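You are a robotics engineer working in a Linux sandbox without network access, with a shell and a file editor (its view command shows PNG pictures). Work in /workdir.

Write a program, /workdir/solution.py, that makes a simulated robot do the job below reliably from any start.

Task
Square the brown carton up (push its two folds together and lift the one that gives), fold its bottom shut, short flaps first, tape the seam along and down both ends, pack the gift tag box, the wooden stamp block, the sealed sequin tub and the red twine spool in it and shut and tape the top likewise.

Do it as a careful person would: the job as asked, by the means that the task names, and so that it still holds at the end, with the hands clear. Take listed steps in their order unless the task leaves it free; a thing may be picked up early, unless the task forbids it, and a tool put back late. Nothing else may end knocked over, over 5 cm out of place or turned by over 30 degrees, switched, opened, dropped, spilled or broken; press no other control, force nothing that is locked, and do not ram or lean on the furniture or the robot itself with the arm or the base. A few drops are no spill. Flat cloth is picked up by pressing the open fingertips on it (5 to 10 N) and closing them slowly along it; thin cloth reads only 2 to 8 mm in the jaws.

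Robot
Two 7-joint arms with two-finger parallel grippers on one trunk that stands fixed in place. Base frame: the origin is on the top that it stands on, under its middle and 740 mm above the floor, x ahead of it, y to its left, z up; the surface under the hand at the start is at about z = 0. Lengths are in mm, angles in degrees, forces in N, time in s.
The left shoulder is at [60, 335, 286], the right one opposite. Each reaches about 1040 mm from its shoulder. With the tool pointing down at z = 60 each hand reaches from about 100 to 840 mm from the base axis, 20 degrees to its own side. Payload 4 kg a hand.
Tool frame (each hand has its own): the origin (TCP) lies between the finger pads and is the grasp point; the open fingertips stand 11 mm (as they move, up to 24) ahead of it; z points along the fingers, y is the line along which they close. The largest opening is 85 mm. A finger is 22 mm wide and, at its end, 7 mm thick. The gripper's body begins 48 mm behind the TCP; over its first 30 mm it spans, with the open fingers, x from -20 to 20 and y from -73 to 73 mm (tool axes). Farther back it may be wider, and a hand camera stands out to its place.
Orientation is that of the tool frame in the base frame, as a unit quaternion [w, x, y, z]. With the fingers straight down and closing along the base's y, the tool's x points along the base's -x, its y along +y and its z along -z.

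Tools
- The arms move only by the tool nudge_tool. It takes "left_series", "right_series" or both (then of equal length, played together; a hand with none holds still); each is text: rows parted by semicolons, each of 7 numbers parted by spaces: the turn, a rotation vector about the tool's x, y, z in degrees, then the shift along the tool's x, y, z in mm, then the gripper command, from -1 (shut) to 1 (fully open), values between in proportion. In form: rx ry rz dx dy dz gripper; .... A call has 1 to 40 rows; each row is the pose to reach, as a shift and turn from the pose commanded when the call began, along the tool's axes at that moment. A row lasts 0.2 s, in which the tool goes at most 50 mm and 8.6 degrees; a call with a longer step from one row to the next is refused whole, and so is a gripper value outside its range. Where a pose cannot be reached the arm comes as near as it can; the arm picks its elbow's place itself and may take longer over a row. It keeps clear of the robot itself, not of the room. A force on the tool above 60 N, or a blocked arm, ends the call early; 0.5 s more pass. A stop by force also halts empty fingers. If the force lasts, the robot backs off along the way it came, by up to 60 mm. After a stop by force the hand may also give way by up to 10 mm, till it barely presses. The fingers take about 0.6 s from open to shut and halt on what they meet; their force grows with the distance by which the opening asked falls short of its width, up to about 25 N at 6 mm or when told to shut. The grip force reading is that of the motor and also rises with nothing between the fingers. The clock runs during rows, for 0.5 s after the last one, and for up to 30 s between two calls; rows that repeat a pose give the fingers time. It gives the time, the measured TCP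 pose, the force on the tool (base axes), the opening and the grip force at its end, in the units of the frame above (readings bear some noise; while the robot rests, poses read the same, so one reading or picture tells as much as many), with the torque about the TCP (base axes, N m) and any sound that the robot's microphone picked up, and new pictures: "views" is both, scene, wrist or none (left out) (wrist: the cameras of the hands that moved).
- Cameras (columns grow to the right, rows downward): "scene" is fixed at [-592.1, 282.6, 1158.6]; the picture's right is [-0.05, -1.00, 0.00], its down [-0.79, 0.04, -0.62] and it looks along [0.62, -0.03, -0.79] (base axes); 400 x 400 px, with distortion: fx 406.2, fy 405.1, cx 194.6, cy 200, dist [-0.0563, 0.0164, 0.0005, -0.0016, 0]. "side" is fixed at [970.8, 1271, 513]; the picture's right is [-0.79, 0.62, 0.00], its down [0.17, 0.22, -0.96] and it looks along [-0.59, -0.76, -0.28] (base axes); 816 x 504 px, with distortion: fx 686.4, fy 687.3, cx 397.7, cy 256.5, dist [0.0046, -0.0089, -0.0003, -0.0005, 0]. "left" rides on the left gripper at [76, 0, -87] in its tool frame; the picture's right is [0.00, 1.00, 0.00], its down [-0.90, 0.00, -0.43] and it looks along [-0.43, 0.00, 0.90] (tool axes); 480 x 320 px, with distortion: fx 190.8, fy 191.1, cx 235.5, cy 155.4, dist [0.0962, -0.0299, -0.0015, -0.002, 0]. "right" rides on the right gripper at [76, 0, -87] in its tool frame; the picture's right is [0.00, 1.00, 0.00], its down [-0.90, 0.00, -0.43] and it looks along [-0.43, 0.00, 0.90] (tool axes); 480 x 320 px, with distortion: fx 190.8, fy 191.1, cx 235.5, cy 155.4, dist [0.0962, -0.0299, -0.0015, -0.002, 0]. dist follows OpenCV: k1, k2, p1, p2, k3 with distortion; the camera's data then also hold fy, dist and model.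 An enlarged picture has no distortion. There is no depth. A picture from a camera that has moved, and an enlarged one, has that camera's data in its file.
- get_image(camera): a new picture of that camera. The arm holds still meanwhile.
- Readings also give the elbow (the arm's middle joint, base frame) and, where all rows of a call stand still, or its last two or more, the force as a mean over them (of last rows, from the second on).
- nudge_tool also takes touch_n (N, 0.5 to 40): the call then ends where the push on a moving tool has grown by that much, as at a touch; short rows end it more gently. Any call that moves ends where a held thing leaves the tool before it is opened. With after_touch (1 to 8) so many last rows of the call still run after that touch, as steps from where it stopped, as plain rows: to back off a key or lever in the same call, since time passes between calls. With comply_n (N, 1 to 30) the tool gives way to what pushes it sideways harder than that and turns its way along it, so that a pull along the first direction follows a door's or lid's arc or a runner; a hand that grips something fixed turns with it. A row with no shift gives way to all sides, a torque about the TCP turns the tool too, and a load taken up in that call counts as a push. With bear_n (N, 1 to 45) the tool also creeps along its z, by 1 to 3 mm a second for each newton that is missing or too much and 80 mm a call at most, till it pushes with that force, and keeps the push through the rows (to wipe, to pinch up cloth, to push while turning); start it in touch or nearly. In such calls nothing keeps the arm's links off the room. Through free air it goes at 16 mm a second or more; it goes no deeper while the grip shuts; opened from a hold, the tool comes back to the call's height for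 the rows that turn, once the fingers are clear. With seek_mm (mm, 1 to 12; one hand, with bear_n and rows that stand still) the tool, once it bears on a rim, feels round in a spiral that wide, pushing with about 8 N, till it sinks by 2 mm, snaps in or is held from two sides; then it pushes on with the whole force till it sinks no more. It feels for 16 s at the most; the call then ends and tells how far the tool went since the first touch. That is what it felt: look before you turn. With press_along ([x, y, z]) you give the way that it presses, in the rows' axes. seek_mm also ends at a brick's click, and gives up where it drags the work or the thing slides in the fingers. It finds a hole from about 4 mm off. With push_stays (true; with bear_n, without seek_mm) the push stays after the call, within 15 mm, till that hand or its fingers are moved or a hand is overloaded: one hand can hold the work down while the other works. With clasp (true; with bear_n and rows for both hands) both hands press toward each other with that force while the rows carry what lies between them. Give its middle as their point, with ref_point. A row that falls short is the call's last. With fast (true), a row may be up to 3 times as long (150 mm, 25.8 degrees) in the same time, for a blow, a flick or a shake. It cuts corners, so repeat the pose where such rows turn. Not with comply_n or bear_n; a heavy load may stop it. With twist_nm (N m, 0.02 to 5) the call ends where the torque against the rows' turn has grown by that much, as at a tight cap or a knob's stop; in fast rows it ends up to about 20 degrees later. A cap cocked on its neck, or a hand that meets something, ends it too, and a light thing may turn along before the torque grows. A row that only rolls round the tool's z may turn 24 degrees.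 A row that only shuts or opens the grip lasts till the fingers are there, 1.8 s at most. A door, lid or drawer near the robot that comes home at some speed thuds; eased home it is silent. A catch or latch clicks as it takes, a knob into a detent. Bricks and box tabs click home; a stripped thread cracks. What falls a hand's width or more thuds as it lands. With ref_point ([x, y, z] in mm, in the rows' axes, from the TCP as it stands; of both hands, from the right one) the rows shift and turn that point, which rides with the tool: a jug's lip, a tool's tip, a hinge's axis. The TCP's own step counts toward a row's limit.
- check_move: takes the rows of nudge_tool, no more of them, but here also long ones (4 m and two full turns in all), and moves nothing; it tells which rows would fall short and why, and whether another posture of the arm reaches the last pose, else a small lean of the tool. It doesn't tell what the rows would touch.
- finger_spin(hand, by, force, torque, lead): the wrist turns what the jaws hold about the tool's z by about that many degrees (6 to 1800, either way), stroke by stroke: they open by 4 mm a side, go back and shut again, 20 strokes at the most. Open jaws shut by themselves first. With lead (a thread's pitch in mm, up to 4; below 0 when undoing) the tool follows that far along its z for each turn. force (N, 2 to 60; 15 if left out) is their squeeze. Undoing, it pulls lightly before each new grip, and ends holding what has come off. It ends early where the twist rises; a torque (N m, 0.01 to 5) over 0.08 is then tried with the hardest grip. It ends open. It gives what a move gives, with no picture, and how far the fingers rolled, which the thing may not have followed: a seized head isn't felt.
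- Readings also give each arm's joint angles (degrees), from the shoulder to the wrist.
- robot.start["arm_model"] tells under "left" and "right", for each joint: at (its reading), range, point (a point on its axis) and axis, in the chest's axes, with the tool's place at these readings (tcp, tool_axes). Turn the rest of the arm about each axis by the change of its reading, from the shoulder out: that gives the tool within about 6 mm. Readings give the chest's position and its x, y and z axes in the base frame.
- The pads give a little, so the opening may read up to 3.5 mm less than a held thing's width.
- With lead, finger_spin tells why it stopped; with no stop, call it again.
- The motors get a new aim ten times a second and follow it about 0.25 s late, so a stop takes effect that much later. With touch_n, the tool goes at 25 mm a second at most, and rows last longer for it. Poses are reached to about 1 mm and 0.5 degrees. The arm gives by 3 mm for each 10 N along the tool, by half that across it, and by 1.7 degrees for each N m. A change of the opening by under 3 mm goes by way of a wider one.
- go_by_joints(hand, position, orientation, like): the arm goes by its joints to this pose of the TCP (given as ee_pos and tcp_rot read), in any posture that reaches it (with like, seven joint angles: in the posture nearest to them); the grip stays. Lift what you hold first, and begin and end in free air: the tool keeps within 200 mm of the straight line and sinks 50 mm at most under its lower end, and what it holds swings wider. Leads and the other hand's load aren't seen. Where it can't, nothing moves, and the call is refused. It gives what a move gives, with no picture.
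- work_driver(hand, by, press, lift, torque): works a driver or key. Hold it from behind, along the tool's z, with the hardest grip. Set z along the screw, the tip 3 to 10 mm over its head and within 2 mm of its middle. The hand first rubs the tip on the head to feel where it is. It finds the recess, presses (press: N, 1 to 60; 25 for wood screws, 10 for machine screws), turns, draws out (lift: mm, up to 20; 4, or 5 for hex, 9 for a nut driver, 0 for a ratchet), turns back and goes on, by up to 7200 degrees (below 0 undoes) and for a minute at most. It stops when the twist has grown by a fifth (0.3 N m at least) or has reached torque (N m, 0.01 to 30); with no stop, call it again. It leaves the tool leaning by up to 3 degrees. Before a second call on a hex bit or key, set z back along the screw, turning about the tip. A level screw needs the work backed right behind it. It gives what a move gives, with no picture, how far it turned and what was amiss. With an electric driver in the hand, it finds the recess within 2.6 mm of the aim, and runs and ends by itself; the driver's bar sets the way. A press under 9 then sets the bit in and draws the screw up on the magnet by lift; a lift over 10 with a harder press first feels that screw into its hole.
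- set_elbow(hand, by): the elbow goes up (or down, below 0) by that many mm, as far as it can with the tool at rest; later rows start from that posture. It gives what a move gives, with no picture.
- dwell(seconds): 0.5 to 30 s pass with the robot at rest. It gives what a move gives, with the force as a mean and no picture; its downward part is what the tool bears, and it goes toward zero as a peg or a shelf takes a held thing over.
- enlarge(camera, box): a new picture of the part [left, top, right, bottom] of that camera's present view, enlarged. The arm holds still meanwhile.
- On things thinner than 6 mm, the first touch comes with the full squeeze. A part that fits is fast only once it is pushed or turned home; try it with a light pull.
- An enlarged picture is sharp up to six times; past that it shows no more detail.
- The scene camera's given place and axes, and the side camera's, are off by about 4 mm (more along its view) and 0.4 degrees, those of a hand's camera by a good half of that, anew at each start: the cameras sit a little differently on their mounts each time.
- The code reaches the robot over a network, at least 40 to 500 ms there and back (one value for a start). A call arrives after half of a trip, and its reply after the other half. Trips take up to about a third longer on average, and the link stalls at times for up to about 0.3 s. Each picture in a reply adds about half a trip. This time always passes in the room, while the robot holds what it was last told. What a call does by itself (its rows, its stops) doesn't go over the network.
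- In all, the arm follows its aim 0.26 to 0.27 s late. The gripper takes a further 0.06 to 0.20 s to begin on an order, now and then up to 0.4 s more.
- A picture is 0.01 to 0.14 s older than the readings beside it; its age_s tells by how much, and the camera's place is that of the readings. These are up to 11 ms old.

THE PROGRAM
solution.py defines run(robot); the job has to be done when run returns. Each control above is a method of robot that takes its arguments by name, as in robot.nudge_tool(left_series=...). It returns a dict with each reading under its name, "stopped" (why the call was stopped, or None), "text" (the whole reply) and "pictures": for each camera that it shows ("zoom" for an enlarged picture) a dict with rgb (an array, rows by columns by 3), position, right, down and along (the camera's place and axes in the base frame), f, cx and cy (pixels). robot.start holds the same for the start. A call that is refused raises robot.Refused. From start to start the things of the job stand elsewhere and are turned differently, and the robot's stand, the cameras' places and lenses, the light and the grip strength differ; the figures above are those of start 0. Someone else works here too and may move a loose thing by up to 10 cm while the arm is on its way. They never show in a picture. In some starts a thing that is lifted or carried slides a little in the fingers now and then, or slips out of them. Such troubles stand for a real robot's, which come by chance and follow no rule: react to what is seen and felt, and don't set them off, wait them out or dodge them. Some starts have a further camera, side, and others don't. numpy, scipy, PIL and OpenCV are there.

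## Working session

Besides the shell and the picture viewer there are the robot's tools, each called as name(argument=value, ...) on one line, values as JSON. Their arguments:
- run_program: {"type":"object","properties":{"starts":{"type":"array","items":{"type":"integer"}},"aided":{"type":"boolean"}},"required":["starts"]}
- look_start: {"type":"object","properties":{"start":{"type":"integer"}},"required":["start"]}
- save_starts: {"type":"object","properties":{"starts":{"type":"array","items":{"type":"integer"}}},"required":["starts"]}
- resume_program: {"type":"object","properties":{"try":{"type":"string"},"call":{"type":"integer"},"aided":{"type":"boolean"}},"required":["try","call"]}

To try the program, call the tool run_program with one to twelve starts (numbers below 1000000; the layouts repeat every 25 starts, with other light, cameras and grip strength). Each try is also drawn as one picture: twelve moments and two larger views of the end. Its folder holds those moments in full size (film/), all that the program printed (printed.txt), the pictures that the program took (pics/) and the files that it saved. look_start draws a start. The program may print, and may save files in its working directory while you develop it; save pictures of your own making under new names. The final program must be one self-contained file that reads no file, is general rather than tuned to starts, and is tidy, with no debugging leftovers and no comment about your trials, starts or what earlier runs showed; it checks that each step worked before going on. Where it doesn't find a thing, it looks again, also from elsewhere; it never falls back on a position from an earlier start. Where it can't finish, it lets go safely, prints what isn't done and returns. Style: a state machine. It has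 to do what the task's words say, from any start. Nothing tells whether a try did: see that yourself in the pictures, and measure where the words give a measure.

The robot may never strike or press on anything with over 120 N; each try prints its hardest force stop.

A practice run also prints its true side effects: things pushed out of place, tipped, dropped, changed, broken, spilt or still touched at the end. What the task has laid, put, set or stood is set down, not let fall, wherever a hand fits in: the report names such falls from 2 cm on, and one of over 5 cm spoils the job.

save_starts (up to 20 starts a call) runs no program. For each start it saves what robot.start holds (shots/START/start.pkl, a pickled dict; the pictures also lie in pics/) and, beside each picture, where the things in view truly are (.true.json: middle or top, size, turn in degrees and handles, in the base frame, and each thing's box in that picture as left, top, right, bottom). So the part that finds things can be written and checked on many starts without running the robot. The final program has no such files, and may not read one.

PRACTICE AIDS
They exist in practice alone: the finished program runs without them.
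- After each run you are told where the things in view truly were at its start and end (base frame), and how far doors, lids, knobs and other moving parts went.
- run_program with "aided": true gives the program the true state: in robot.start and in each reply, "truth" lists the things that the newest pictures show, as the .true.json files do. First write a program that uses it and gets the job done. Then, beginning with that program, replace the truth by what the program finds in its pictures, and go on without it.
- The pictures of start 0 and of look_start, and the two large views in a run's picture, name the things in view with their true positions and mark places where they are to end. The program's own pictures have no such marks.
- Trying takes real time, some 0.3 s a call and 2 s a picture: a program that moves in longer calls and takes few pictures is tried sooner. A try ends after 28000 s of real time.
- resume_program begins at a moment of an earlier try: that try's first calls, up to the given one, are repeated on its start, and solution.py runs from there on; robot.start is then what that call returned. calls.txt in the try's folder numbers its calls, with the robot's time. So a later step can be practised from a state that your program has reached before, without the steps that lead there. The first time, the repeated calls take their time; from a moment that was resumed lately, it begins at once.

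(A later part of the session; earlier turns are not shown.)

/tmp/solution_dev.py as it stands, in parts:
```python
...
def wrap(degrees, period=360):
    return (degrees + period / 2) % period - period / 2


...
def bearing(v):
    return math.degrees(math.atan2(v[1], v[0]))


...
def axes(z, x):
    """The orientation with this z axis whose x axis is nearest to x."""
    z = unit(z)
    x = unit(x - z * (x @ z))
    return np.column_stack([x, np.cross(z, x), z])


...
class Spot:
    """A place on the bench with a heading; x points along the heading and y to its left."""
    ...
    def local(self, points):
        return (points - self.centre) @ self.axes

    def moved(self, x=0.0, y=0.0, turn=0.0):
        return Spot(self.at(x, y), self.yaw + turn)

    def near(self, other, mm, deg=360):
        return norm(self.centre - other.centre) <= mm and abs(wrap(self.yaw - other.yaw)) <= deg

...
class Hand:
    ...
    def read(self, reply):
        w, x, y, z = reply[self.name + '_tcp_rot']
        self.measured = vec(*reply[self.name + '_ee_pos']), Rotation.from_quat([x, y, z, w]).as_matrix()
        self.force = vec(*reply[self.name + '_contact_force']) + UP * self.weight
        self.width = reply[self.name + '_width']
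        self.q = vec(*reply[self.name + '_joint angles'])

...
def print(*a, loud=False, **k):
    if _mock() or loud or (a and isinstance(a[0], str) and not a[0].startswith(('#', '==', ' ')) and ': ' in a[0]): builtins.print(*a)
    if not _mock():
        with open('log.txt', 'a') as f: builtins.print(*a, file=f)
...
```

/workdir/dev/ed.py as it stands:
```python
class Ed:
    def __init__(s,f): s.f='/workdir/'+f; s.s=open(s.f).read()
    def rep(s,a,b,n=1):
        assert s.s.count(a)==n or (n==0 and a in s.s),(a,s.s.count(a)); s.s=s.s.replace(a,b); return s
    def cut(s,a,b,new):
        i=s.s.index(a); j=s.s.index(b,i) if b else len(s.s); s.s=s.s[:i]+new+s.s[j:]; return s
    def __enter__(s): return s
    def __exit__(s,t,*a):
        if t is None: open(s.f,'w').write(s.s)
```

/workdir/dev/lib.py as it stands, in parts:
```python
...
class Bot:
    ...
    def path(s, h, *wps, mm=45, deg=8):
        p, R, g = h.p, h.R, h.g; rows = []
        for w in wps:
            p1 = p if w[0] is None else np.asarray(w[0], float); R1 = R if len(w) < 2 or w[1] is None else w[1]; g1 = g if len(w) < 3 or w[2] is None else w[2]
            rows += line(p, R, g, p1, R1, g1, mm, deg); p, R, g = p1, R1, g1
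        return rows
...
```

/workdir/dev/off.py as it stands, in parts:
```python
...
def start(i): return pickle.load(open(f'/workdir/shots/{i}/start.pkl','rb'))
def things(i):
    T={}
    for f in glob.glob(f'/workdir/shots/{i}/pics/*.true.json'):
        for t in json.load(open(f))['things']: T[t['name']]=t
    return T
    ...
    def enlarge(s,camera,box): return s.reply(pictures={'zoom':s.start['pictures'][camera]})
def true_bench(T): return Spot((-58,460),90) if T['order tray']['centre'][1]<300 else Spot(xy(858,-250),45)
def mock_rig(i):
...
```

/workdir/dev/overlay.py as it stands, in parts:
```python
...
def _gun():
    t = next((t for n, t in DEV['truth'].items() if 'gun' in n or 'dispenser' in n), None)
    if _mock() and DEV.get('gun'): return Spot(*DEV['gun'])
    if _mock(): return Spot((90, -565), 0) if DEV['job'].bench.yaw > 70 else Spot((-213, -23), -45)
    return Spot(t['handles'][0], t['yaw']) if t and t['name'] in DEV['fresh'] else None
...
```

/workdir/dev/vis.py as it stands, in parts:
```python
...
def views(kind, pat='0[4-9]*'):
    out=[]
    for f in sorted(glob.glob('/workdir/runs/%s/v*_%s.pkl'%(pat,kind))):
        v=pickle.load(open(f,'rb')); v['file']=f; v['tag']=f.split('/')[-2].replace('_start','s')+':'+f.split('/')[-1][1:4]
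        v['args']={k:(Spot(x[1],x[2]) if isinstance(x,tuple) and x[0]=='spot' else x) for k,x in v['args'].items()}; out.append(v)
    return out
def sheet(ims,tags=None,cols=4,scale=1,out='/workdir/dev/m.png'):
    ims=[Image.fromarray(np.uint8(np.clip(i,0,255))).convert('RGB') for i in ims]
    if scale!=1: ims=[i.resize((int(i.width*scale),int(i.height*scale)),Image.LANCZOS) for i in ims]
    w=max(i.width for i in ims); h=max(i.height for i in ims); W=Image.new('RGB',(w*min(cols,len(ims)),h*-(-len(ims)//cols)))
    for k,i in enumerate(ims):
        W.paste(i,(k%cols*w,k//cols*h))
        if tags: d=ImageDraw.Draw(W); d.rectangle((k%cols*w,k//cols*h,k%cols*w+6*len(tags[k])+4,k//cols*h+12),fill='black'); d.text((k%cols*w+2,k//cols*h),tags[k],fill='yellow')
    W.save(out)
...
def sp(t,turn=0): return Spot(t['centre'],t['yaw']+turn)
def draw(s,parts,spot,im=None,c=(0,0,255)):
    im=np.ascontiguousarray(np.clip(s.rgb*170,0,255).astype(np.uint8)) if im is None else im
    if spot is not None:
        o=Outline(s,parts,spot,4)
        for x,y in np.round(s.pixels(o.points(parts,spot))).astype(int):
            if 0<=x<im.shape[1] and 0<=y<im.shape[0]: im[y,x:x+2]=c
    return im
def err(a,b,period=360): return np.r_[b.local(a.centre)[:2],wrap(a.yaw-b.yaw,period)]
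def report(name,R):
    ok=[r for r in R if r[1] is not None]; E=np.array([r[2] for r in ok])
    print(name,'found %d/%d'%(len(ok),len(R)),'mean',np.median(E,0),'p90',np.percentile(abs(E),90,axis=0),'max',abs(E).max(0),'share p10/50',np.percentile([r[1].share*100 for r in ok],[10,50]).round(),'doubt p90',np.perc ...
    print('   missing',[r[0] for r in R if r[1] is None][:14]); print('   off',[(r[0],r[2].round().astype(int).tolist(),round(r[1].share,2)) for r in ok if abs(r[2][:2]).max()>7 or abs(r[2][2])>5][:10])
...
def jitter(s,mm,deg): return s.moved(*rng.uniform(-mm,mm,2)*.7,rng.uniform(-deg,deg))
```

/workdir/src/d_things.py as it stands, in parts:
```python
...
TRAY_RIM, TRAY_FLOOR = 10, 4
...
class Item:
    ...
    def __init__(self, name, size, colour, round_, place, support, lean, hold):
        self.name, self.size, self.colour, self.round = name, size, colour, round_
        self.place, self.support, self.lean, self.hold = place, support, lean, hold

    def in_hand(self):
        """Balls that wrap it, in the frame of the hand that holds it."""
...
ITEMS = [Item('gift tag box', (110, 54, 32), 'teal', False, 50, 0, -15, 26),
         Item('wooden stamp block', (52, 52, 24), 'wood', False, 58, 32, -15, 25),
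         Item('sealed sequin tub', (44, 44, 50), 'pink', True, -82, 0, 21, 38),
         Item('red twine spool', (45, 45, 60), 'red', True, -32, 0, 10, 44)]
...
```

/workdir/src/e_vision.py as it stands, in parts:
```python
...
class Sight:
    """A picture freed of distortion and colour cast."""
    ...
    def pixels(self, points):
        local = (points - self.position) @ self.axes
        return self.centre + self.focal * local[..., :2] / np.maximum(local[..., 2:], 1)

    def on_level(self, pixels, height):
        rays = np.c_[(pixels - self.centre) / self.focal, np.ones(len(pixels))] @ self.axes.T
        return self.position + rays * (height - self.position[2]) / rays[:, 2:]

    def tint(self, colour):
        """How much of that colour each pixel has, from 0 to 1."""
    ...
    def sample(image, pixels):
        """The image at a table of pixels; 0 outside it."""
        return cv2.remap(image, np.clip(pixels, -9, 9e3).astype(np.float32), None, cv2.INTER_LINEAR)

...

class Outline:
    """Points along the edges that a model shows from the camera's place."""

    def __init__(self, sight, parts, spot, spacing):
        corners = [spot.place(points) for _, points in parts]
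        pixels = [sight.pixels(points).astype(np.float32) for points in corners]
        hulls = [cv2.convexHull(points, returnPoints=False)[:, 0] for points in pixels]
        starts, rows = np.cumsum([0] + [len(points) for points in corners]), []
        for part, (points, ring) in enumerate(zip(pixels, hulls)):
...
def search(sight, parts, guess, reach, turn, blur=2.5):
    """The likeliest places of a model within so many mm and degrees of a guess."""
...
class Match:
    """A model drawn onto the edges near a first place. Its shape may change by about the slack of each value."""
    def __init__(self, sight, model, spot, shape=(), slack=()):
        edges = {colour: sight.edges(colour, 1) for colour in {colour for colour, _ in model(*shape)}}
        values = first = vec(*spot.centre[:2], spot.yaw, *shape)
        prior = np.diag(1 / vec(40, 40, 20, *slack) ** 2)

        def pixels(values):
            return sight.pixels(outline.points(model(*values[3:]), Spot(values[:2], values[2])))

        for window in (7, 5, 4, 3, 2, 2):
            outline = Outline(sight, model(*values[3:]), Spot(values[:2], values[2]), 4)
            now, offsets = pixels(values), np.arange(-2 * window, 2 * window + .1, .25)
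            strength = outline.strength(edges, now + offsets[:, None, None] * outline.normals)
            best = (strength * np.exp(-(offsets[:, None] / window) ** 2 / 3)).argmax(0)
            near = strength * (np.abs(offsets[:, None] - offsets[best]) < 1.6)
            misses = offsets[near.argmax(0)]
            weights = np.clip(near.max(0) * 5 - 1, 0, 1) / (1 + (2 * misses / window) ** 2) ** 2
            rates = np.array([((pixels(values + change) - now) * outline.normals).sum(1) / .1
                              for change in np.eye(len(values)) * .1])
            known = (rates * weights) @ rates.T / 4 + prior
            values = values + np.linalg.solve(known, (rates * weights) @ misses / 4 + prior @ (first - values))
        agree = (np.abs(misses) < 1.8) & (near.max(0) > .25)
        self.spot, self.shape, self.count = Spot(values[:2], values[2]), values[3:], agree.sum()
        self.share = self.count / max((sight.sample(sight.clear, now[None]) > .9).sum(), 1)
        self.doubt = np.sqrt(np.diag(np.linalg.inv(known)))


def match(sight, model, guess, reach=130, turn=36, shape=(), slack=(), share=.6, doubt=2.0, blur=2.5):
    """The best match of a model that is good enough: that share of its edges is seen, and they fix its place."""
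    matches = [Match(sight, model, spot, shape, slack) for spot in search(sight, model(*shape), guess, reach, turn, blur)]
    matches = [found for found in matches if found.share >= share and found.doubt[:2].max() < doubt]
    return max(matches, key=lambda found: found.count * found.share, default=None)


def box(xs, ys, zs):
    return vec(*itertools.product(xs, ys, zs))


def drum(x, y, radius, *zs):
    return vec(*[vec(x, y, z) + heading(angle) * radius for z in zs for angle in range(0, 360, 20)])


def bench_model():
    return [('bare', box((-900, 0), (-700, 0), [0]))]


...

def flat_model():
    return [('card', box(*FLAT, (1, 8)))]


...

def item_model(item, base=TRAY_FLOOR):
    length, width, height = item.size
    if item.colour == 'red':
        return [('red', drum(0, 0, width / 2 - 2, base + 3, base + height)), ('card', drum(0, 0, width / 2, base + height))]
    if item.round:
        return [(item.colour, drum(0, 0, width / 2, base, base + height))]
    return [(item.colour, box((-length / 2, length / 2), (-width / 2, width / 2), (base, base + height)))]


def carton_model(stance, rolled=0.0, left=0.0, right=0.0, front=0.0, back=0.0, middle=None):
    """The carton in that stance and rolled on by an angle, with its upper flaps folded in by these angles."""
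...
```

View /workdir/dev/m.png

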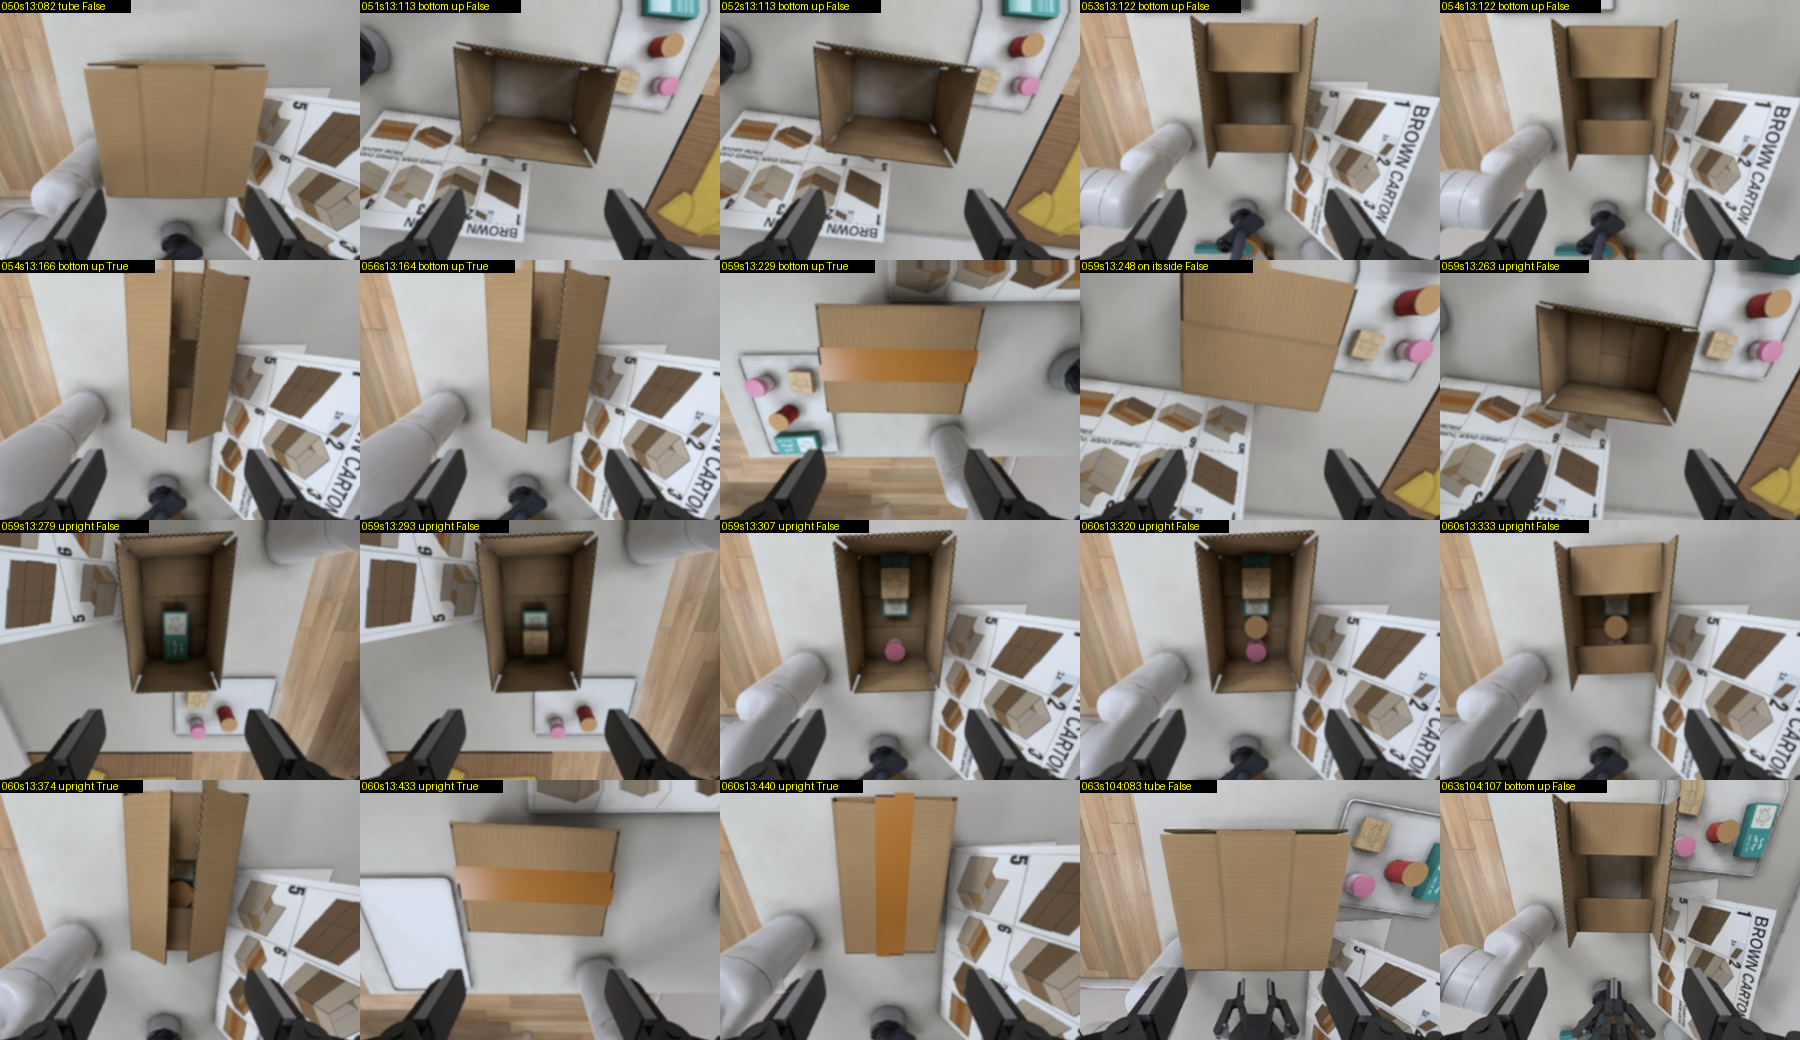

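```bash
cd /workdir; python3 - <<'EOF'
import sys; sys.path.insert(0,'dev')
from ed import Ed
with Ed('src/e_vision.py') as e:
    e.rep('''class Outline:''','''class Eye:
    """A hand's camera. It sits a little off its given place, and the open fingertips in its pictures tell by how much."""

    EDGES = vec([[10.6, 43.2, 9.6], [10.6, 46.5, 9.6], [0, 0, 1]], [[9, 42.5, 9.6], [-9, 42.5, 9.6], [0, -.7, 0]],
                [[-11.4, 42.5, 7], [-11.4, 42.5, -18], [0, -.7, 0]])        # of a pad: from, to, outward

    def __init__(self):
        self.slips = []

    def sight(self, picture, pose, opening):
        sight = Sight(picture)
        if opening > OPEN - 1.5 and len(self.slips) < 9:
            self.gauge(sight, pose)
        if self.slips:
            sight.position += pose[1] @ np.median(self.slips, 0)
        return sight

    def gauge(self, sight, pose):
        first, last, outward = np.r_[self.EDGES, self.EDGES * [1, -1, 1]].transpose(1, 0, 2)
        sides, slip = [(np.linspace(first, last, 8) + side * outward).reshape(-1, 3) for side in (1, -1)], np.zeros(3)
        for reach in (9, 1.5):
            slips = slip + vec(*itertools.product(np.linspace(-reach, reach, 19), repeat=3))
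            outside, inside = (sight.sample(sight.light, sight.pixels(pose[0] + (side - slips[:, None]) @ pose[1].T))
                               for side in sides)
            contrast = np.maximum(outside - inside, 0).reshape(len(slips), 8, 6).mean(1)
            best = np.sqrt(contrast).sum(1).argmax()
            slip = slips[best]
        if contrast[best].min() > .16:
            self.slips.append(slip)


class Outline:''')
EOF
cat >> dev/vis.py <<'EOF'
CAM=np.array([(0,1,0),(-cos(25.5),0,-sin(25.5)),(-sin(25.5),0,cos(25.5))]).T
def eye_sight(view):
    s=Sight(view); R=s.axes@CAM.T; return Eye().sight(view,(s.position-R@HAND_CAMERA,R),85)
def true_carton(v):
    t=v['all']['brown carton']; guess=v['args']['guess']; s=Spot(t['centre'], guess.yaw + wrap(t['yaw'] - guess.yaw, 180))
    return s.moved(-75*cos(v['all'].get('brown carton left wall', {}).get('now', 90)), {'bottom up': -77, 'upright': 77}.get(v['args']['stance'], 0))
def flaps(v):
    w='bottom' if v['args']['stance'] in('bottom up',) else 'top'
    return [v['all'].get('brown carton %s %s flap'%(n,w),{}).get('now',0) for n in ('left','right','front','back')]
EOF
cat > /tmp/t2.py <<'EOF'
exec(open('/workdir/dev/vis.py').read())
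V=views('carton','0[56]*'); ims=[];tags=[];seen=set()
for v in V:
    key=(v['tag'][3:7],tuple(np.round(v['view']['position'],-1)),tuple(np.round(vec(*flaps(v))/10)))
    if key in seen or v['all']['brown carton']['tilt'] not in (0,1,89,90,91,179,180): continue
    seen.add(key); st=v['args']['stance']; T=true_carton(v); F=flaps(v); s=eye_sight(v['view'])
    if st in ('tube','on its side'): F=[0,0,0,0]
    g=[0 if f<30 else 81 for f in F[:2]]+[0 if f<30 else 53 if f<80 else 90 for f in F[2:]]
    sl=[3 if x in(0,90) else 12 for x in g]
    t=time.time(); m=match(s,lambda *a: carton_model(st,0,*a),jitter(T,40,10),reach=70,turn=18,shape=g,slack=sl,share=.3,doubt=9)
    print(v['tag'],st,err(m.spot,T),'flaps',vec(*F),m.shape,'share %.2f'%m.share,m.doubt,'%.1fs'%(time.time()-t))
    ims.append(draw(s,carton_model(st,0,*m.shape),m.spot)[:260,60:420]); tags.append(v['tag'])
sheet(ims[:30],tags,cols=6,scale=.85)
EOF
python3 /tmp/t2.py | sed 's/  */ /g'
```

```text
050s13:082 tube [ 1.8 0.6 -0.4] flaps [0. 0. 0. 0.] [ 1.3 -0.1 0. -4.4] share 0.76 [0.7 0.7 0.4 1.4 3. 3. 1.9] 0.4s
051s13:113 bottom up [-2.5 4.4 0.2] flaps [0. 0.1 0.1 0. ] [-0.4 -0.5 2.1 -2.4] share 0.90 [1.5 1.5 0.3 1.7 1.7 0.5 0.7] 0.2s
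053s13:122 bottom up [-1.5 -0.1 0.1] flaps [65.5 65.8 0.1 0. ] [81. 83.8 0.5 1. ] share 0.75 [ 1.9 1.9 0.4 12. 11.8 2. 2. ] 0.3s
054s13:122 bottom up [-1.2 0.8 -0.4] flaps [80.7 81. 0.1 0. ] [81. 84.1 0.5 0.6] share 0.77 [ 1.9 1.9 0.4 12. 11.8 2. 2.1] 0.3s
054s13:166 bottom up [-2.8 0.7 -0.3] flaps [87.6 87.6 52.8 53.1] [81. 78.6 60.5 58.9] share 0.84 [ 0.4 0.4 0.3 12. 4.6 2.8 3.1] 0.4s
059s13:229 bottom up [-0.4 0.2 -0.9] flaps [90. 90. 90.3 90.3] [77.7 79.8 89.4 89.5] share 0.75 [0.5 0.5 0.3 3.9 3.6 2.6 2.6] 0.4s
059s13:248 on its side [ 0.5 1.4 -0.8] flaps [0. 0. 0. 0.] [1.4 1.1 0. 1.5] share 0.94 [0.6 0.5 0.4 1. 1. 3. 1.5] 0.3s
059s13:263 upright [-2.2 1.9 0.1] flaps [ 0. -0. 1.3 1.3] [0.5 0.7 2.5 1.1] share 0.93 [2. 2. 0.3 2.1 2.1 0.6 0.7] 0.4s
059s13:279 upright [-1.8 -0.2 0. ] flaps [ 0. -0. 1.3 1.3] [0.8 0.7 2.2 2.2] share 0.85 [2.8 2.8 0.4 2.2 2.2 2.1 2.1] 0.3s
059s13:307 upright [-1.4 0.8 0. ] flaps [ 0. -0. 1.3 1.3] [0.1 1.1 2. 2. ] share 0.88 [2.5 2.5 0.4 1.7 1.7 2.1 2.1] 0.2s
060s13:333 upright [-0.3 -0.1 -0.1] flaps [67.2 66. 1.1 1.2] [81. 81. 1.4 2. ] share 0.80 [ 1.9 1.9 0.3 12. 11.6 2. 2. ] 0.3s
060s13:374 upright [0.4 1.1 0.1] flaps [88.7 88.7 53. 52.6] [81. 69.4 51.2 50.9] share 0.85 [ 0.5 0.4 0.2 12. 3.7 1.5 1.5] 0.3s
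060s13:433 upright [-1.2 0.1 0.9] flaps [90. 90. 90.3 90.2] [79.4 75.7 89. 89.9] share 0.74 [0.6 0.5 0.4 3.9 4. 2.7 2.7] 0.3s
060s13:440 upright [-1.5 0.8 0.1] flaps [90. 90. 90.3 90.2] [81. 69.9 89.2 89.7] share 0.68 [ 0.6 0.5 0.3 12. 3.7 2.6 2.7] 0.3s
063s104:083 tube [ 1.6 0.7 -0.6] flaps [0. 0. 0. 0.] [ 0.2 -0.9 0. -1.4] share 0.96 [0.5 0.5 0.3 1.2 1.7 3. 1.3] 0.3s
063s104:098 bottom up [-0.2 2. 0. ] flaps [-0. 0.1 0.1 0.1] [0.9 1. 0.8 0.8] share 0.90 [2.8 2.8 0.3 2.1 2.1 2.1 2.1] 0.3s
063s104:107 bottom up [-0.4 -0.4 -0.1] flaps [80.7 80.3 0.1 0.1] [81. 83.4 0.3 0.9] share 0.73 [ 1.9 2. 0.3 12. 11.8 2. 2. ] 0.3s
063s104:157 bottom up [-6.6 -0.1 0.7] flaps [87.6 87.6 52.8 53.1] [83.8 80. 53.3 52.1] share 0.88 [1. 0.8 0.3 5.2 2.8 1.3 2. ] 0.5s
063s104:215 bottom up [ 1.1 -0.2 -0.3] flaps [89.9 89.9 90. 90.2] [79.3 78.8 89.3 89.3] share 0.81 [0.5 0.5 0.3 3.5 3.7 2.6 2.7] 0.4s
063s104:232 on its side [ 1.5 0.7 -0.5] flaps [0. 0. 0. 0.] [ 0.2 0.3 0. -1. ] share 0.94 [0.5 0.4 0.3 1. 1. 3. 1.5] 0.3s
063s104:245 upright [-2.3 2.2 0.4] flaps [-0. 0.1 2.9 1.3] [-0.3 -0.3 2.7 0.9] share 0.87 [1.6 1.6 0.3 1.7 1.7 0.5 0.7] 0.3s
063s104:269 upright [-1.9 0.7 0.4] flaps [-0. 0.1 2.9 1.3] [ 0.5 -0.2 2.1 2. ] share 0.84 [2.2 2.2 0.4 1.5 1.4 2. 2. ] 0.2s
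063s104:303 upright [-0.8 1.4 0.5] flaps [-0. 0.1 2.9 1.3] [0.2 0.7 2.6 2.7] share 0.85 [2.6 2.6 0.3 1.9 2. 2.1 2.1] 0.2s
063s111:062 tube [-2.3 3.1 -0.8] flaps [0. 0. 0. 0.] [1.5 1.2 0. 2.7] share 0.87 [0.5 0.5 0.3 1.1 1.6 3. 1.2] 0.3s
063s111:079 bottom up [-1.1 0.4 -0.2] flaps [0. 0.2 0.1 0.1] [0.4 0.9 1.1 0. ] share 0.85 [1.8 1.7 0.3 1.9 1.9 0.6 0.8] 0.3s
063s111:089 bottom up [ 0.2 -0.4 0. ] flaps [79.9 79.2 0.1 0.1] [79.9 82.1 0.5 1. ] share 0.83 [ 1.8 1.9 0.3 11.3 11.6 2. 2. ] 0.2s
063s111:133 bottom up [-2.9 -0.8 0.4] flaps [88. 87.9 50.4 53.1] [82.2 80.2 52.6 54.8] share 0.92 [0.6 0.6 0.3 4. 3.1 3.1 2.9] 0.3s
063s111:194 bottom up [ 1.2 3.7 -0.8] flaps [89.9 89.9 90.2 90.2] [80.5 82. 89.2 88.9] share 0.79 [0.5 0.5 0.3 3.7 3.6 2.5 2.3] 0.3s
063s111:213 on its side [ 2. -3.8 -0.8] flaps [0. 0. 0. 0.] [1.7 1.6 0. 2.6] share 0.92 [0.6 0.6 0.4 1.1 0.9 3. 1.5] 0.4s
063s111:228 upright [-0.5 -4.6 -0. ] flaps [ 0.2 -0. 1.3 1.3] [0.4 0.8 1.6 1.7] share 0.93 [1.9 1.9 0.3 2. 2. 0.7 0.7] 0.3s
063s111:239 upright [ 1.1 -0.9 0.1] flaps [ 0.2 -0. 1.3 1.3] [0.8 0.9 1.6 1.6] share 0.88 [2.8 2.8 0.3 2.2 2.2 2.1 2.1] 0.4s
063s119:060 tube [-7.9 1.6 -0.1] flaps [0. 0. 0. 0.] [-0.2 2.2 0. 4.8] share 0.83 [0.5 0.5 0.3 1.1 1.9 3. 1.2] 0.3s
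063s119:076 bottom up [-0.8 0.1 -0.5] flaps [0. 0.1 0.3 0. ] [1.7 1.6 2.2 0.1] share 0.94 [2. 2. 0.3 2.1 2.1 0.5 0.7] 0.3s
063s119:085 bottom up [ 1. -0.5 0.2] flaps [81.2 78.3 0.3 0. ] [77.5 81. 0.8 0.3] share 0.87 [ 1.9 1.9 0.3 11.2 11.5 2. 2. ] 0.3s
063s119:131 bottom up [-2.3 -2.1 0.3] flaps [87.8 87.7 52.6 53.1] [79.3 77.8 50.7 55.5] share 0.95 [0.4 0.4 0.3 3.9 2.8 1.4 1.8] 0.5s
063s119:188 bottom up [ 2. -1.7 -0.4] flaps [89.9 89.9 90.2 90.2] [80.3 82.1 90.1 89.1] share 0.74 [0.5 0.5 0.4 3.6 3.7 2.5 2.1] 0.4s
063s119:197 bottom up [ 0.4 -1.5 0. ] flaps [89.9 89.9 90.2 90.2] [78. 76.9 89.4 89. ] share 0.85 [0.4 0.4 0.3 3.4 4.1 2.7 2.5] 0.5s
063s119:215 on its side [ 3.3 -0.9 0.2] flaps [0. 0. 0. 0.] [1.1 1.6 0. 1.3] share 0.93 [0.6 0.5 0.3 1. 1. 3. 1.4] 0.2s
063s119:230 upright [-0.6 0.4 0.1] flaps [ 0. -0. 1.3 1.3] [0.1 0.6 2.6 0.4] share 0.91 [1.7 1.7 0.3 1.9 1.8 0.5 0.7] 0.2s
063s119:248 upright [ 0.7 -1.2 -0.1] flaps [ 0. -0. 1.3 1.3] [1.1 1.1 2. 2. ] share 0.88 [2.8 2.8 0.3 2.2 2.2 2.1 2.1] 0.2s
063s122:126 tube [-1.9 0.8 0.2] flaps [0. 0. 0. 0.] [0.3 1.4 0. 1. ] share 0.91 [0.4 0.4 0.3 1.1 1.9 3. 1.1] 0.3s
```

```bash
cd /workdir; python3 - <<'EOF'
import sys; sys.path.insert(0,'dev')
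from ed import Ed
with Ed('src/e_vision.py') as e:
    e.cut('def flat_model():','def item_model','''def sleeve_model(opened):
    """The carton lying on a long wall, opened from flat by that angle."""
    wall = box((-LONG_WALL / 2, LONG_WALL / 2), FLAT[1], [2])
    return [('card', np.r_[wall, wall + vec(-SHORT_WALL * cos(opened), 0, SHORT_WALL * sin(opened) + 5)])]


def tray_model():
    corners = [vec(x * (TRAY[0][1] - 11), y * (TRAY[1][1] - 11), 6) for x in (1, -1) for y in (1, -1)]
    return [('line', np.concatenate([corner + drum(0, 0, 10, 0)[::3] for corner in corners]))]


def gun_model():
    return [('teal', box((-58, 69), (-9, 12), (15, 43))), ('tape', drum(128, 28, 53, 5, 53)),
            ('teal', drum(128, 28, 37, 55))]


''')
    e.rep('''        self.doubt = np.sqrt(np.diag(np.linalg.inv(known)))
''','''        self.doubt = np.sqrt(np.diag(np.linalg.inv(known)))
        self.worth = self.count * self.share
''')
    e.cut('    return max(matches, key=lambda found: found.count','def box','''    return best_of(matches)


def best_of(matches):
    return max(filter(None, matches), key=lambda found: found.worth, default=None)


def patches(sight, colour, height, least, most):
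    """The middles of the patches of a colour that cover so many square mm if they lie at that height."""
    mask = (sight.tint(colour) * sight.clear > .55).astype(np.uint8)
    _, _, stats, pixels = cv2.connectedComponentsWithStats(mask)
    points = sight.on_level(pixels, height)
    depths = (points - sight.position) @ sight.axes[:, 2]
    areas = stats[:, cv2.CC_STAT_AREA] * (depths / sight.focal[0]) ** 2
    return [points[i] for i in np.argsort(-areas) if i and least < areas[i] < most and 0 < depths[i] < 900][:3]


''')
EOF
cat > /tmp/t2.py <<'EOF'
exec(open('/workdir/dev/vis.py').read())
R=[];ims=[];tags=[]
for i in sorted(int(d.split('/')[-1]) for d in glob.glob('/workdir/shots/*')):
    s=Sight(start(i)['pictures']['scene']); B=true_bench(things(i)); t=time.time()
    ms=[Match(s,bench_model,p) for p in search(s,bench_model(),Spot((150,600),60),450,50,2.5)]; m=best_of(ms)
    print(i,err(m.spot,B),'share %.2f n %d'%(m.share,m.count),m.doubt,'%.1f'%(time.time()-t),[int(x.worth) for x in ms])
    if abs(err(m.spot,B)).max()>25: ims.append(draw(s,bench_model(),m.spot)); tags.append(str(i))
sheet(ims[:12],tags,cols=4)
EOF
python3 /tmp/t2.py | sed 's/  */ /g'
```

```text
0 [19.7 22.6 -0.1] share 0.49 n 76 [2.9 1.9 0.2] 3.4 [37, 37, 33]
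1 [-4.1 18.6 0.3] share 0.31 n 37 [2.5 1.3 0.3] 4.9 [11, 3, 3]
2 [ 9.1 14.6 0.1] share 0.44 n 64 [3.1 1.8 0.2] 9.8 [28, 28, 28]
3 [ 5. 11.4 -0.1] share 0.37 n 46 [2.6 1.5 0.4] 3.3 [16, 8, 0]
4 [-12.1 6.4 -0. ] share 0.47 n 71 [3.5 2.4 0.2] 3.6 [33, 33, 33]
5 [-50.5 61.6 0.5] share 0.38 n 53 [2.7 1.6 0.3] 2.9 [19, 19, 3]
6 [14.8 54. -0. ] share 0.30 n 48 [3.9 3. 0.3] 5.3 [14, 13, 6]
7 [-47.1 11.1 0.2] share 0.47 n 60 [2.9 1.6 0.2] 7.4 [27, 27, 27]
8 [-2.6 9.3 0.3] share 0.46 n 36 [2.7 1.5 0.5] 4.6 [16, 2, 12]
9 [ 2.8 18. 0.1] share 0.38 n 50 [2.5 1.4 0.4] 2.3 [13, 19, 6]
10 [-9.6 16.2 0.1] share 0.50 n 69 [2.7 1.8 0.2] 5.1 [34, 34, 34]
11 [-2.9 9.2 -0.2] share 0.45 n 72 [2.7 1.7 0.2] 3.3 [32, 32, 3]
12 [-2.8 17.6 0.4] share 0.45 n 67 [3.7 2.5 0.2] 2.0 [29, 29, 6]
13 [ 1.1 14.6 0.3] share 0.46 n 41 [2.9 1.5 0.5] 4.0 [18, 18, 17]
14 [ 6. 14.7 0.7] share 0.43 n 58 [2.6 1.4 0.3] 1.3 [24, 22, 1]
15 [19.3 13.2 -0.1] share 0.45 n 70 [3. 2.1 0.2] 3.5 [31, 31, 31]
16 [ 3.6 8.6 -0.1] share 0.31 n 41 [2.5 1.4 0.4] 2.2 [12, 6, 2]
17 [ 0.2 12.3 0.1] share 0.42 n 61 [2.7 1.6 0.3] 1.6 [24, 25, 3]
18 [ 7.3 16.3 -0.3] share 0.38 n 50 [3.7 1.7 0.4] 1.9 [18, 17, 2]
19 [-659.6 244.5 1.3] share 0.20 n 26 [4.8 2.9 1.1] 10.6 [3, 5, 3]
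20 [-0.6 2.1 0.3] share 0.48 n 38 [2.1 1.4 0.4] 9.2 [18, 18, 2]
21 [13.8 4.4 -0.3] share 0.37 n 51 [3. 1.7 0.4] 1.8 [18, 18, 9]
22 [-38.6 74.6 0.5] share 0.46 n 63 [3. 1.9 0.2] 6.4 [28, 28, 28]
23 [5.8 2.6 0.1] share 0.42 n 66 [2.6 2.5 0.2] 4.3 [27, 3, 2]
24 [ 0.7 -0.6 -0. ] share 0.26 n 30 [4.4 2. 0.4] 4.9 [7, 3, 3]
25 [13.9 6. 0. ] share 0.28 n 30 [3.1 2. 0.5] 4.2 [8, 2, 2]
26 [ 9.4 40.1 -0.1] share 0.26 n 30 [3.7 1.5 0.4] 5.2 [7, 3, 3]
31 [ 0. -4.4 -0.1] share 0.33 n 53 [1.8 1.9 0.3] 3.8 [17, 3, 2]
50 [-450. 465.5 0.7] share 0.20 n 25 [14.5 10.3 1.1] 3.0 [4, 5, 4]
56 [5.6 1.4 0.3] share 0.33 n 43 [2. 1.8 0.3] 7.3 [14, 4, 4]
```

View /workdir/dev/m.png

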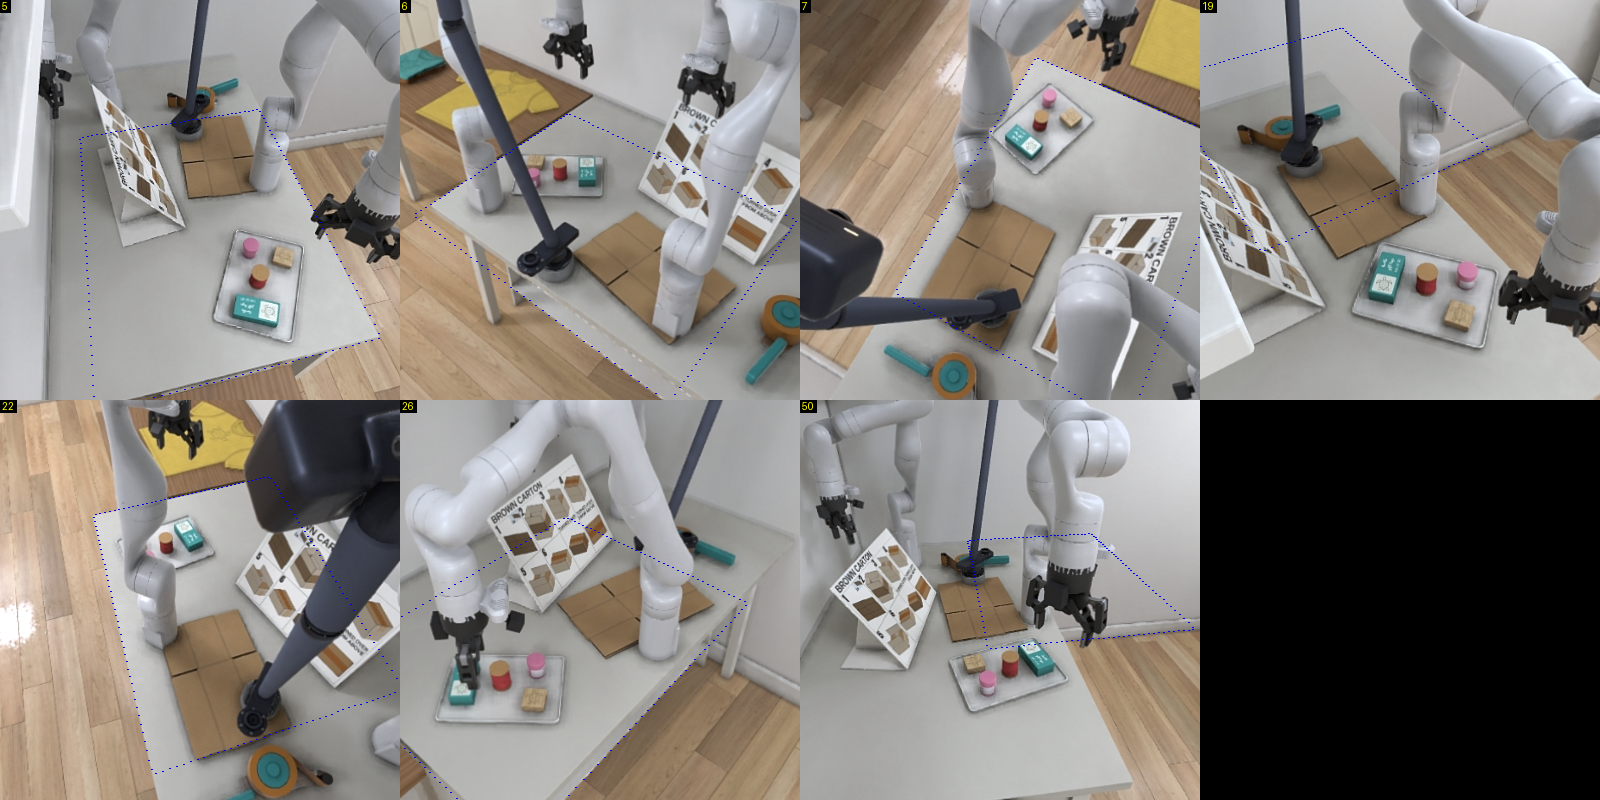

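```bash
cd /workdir; cat >> src/e_vision.py <<'EOF'


def find_bench(sight, feet):
    """The bench, by its front edge and its left end. The robot's feet stand on it."""
    spots = search(sight, bench_model(), Spot(sight.position, bearing(feet[0] - feet[1]) - 20), 520, 55, blur=3.5)
    matches = [Match(sight, bench_model, spot) for spot in spots]
    return best_of(found for found in matches if found.count > 45 and found.doubt[:2].max() < 4
                   and found.spot.local(feet)[:, :2].max() < -30)


def find_leaflet(sight, guess, reach=130):
    return match(sight, leaflet_model, guess, reach, share=.5, blur=2)


def find_sleeve(sight, guess, reach=130, angles=(0,)):
    """The carton lying on a long wall, opened by about one of the angles."""
    return best_of(match(sight, sleeve_model, guess, reach, shape=[angle], slack=[3 + 9 * (angle > 0)], share=.55)
                   for angle in angles)


def find_tray(sight, guess=None):
    """The tray near a guess, or else round the things on it."""
    if guess:
        return match(sight, tray_model, guess, share=.55, blur=2)
    return best_of(match(sight, tray_model, Spot(point, 0), 140, 90, share=.55, blur=2)
                   for colour in ('pink', 'teal') for point in patches(sight, colour, 45, 600, 7000)[:1])


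def find_gun(sight, guess=None):
    """The tape gun near a guess, or else by any patch of its colour."""
    return guess and match(sight, gun_model, guess) or best_of(
        match(sight, gun_model, Spot(point, 0), 150, 180) for point in patches(sight, 'teal', 50, 1200, 7000))


def find_item(sight, item, guess, reach=130, base=TRAY_FLOOR):
    return match(sight, lambda: item_model(item, base), guess, reach, item.symmetry / 2, share=.6, doubt=3, blur=1.5)
EOF
python3 - <<'EOF'
import sys; sys.path.insert(0,'dev')
from ed import Ed
with Ed('src/d_things.py') as e:
    e.rep('''        self.place, self.support, self.lean, self.hold = place, support, lean, hold
''','''        self.place, self.support, self.lean, self.hold = place, support, lean, hold
        self.symmetry = 0 if round_ else 90 if size[0] == size[1] else 180
''')
EOF
cat > /tmp/t2.py <<'EOF'
exec(open('/workdir/dev/vis.py').read())
def uniq(V):
    seen=set()
    for v in V:
        k=(v['tag'][3:7],tuple(np.round(v['view']['position'],-1)),v['args'].get('item'))
        if k not in seen: seen.add(k); yield v
R=[];RI={i.name:[] for i in ITEMS};t0=time.time();ims=[];tags=[]
for v in uniq(views('tray','06*')+views('item','0[56]*')):
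    s=eye_sight(v['view']); T=sp(v['all']['order tray'])
    if v['kind']=='tray':
        m=find_tray(s); R.append((v['tag'],m,m and err(m.spot,T,180)))
    for it in ITEMS:
        if it.name not in v['truth'] or v['kind']=='item' and v['args']['item']!=it.name: continue
        t=v['truth'][it.name]; I=sp(t)
        if not I.near(T,160): continue
        m=find_item(s,it,Spot(T.centre,0),160); RI[it.name].append((v['tag'],m,m and np.r_[(m.spot.centre-I.centre)@s.axes[:,:2],wrap(m.spot.yaw-I.yaw,it.symmetry or 1)]))
        if not m or not m.spot.near(I,7): ims.append(draw(s,item_model(it),m and m.spot)); tags.append(v['tag']+it.name)
report('tray',R)
for k,r in RI.items(): report(k,r)
print(time.time()-t0); R=[];t0=time.time()
for v in uniq(views('gun','06*')):
    t=next((t for n,t in v['truth'].items() if 'gun' in n or 'dispenser' in n),None)
    if not t: continue
    T=Spot(t['handles'][0],t['yaw']); s=eye_sight(v['view']); m=find_gun(s); R.append((v['tag'],m,m and err(m.spot,T)))
report('gun',R); print(time.time()-t0)
if ims: sheet(ims[:12],tags,cols=4)
EOF
python3 /tmp/t2.py | sed 's/  */ /g'
```

```text
tray found 25/27 mean [-3. 2. -0.1] p90 [4.9 4.3 0.3] max [7.9 8.6 0.5] share p10/50 [83. 90.] doubt p90 [0.7 0.6 0.4]
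 missing ['060s13:443', '060s13:452']
 off [('063s100:022', [-8, 3, 0], np.float64(0.82)), ('063s101:014', [8, -3, 0], np.float64(0.9)), ('063s107:022', [-3, 9, 0], np.float64(0.9))]
gift tag box found 35/35 mean [-1. 0.1 -0.2] p90 [2.4 3.2 0.7] max [3.3 3.9 1.3] share p10/50 [ 98. 100.] doubt p90 [1. 1. 1.5]
 missing []
 off []
wooden stamp block found 28/28 mean [-0.6 -0.1 -0.2] p90 [1.9 2. 1.5] max [4.7 3.9 1.7] share p10/50 [100. 100.] doubt p90 [1.6 1.5 3.8]
 missing []
 off []
sealed sequin tub found 28/28 mean [-0.5 -0.6 0. ] p90 [2.2 2.1 0.4] max [3.2 2.7 0.5] share p10/50 [74. 92.] doubt p90 [ 1.8 1.8 19.8]
 missing []
 off []
red twine spool found 25/28 mean [-0.6 -2. -0.1] p90 [1.6 3.6 0.2] max [3.4 5.4 0.4] share p10/50 [60. 62.] doubt p90 [ 1.3 1.3 20. ]
 missing ['063s100:013', '063s123:012', '059s13:309']
 off []
93.57887387275696
gun found 20/20 mean [ 1. -0.1 -0.1] p90 [3.5 2.4 1.2] max [4.8 2.5 2.1] share p10/50 [69. 80.] doubt p90 [1.2 1.5 1. ]
 missing []
 off []
30.542452812194824
```

```bash
cd /workdir; cat > /tmp/t2.py <<'EOF'
exec(open('/workdir/dev/vis.py').read())
ims=[];tags=[]
for v in views('tray','060*')[-2:]:
    s=eye_sight(v['view']); T=sp(v['all']['order tray']); m=find_tray(s,jitter(T,60,10)); print(m and (err(m.spot,T),m.share)); m=Match(s,tray_model,T); print(err(m.spot,T),m.share)
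    ims+=[draw(s,tray_model(),m.spot),np.dstack([s.tint('line')*255]*3)]; tags+=[v['tag'],'']
sheet(ims,tags,cols=4)
EOF
python3 /tmp/t2.py
```

```text
None
[-2.1  2.5  0.1] 0.48
None
[-3.6  1.9  0.1] 0.5118110236220472
```

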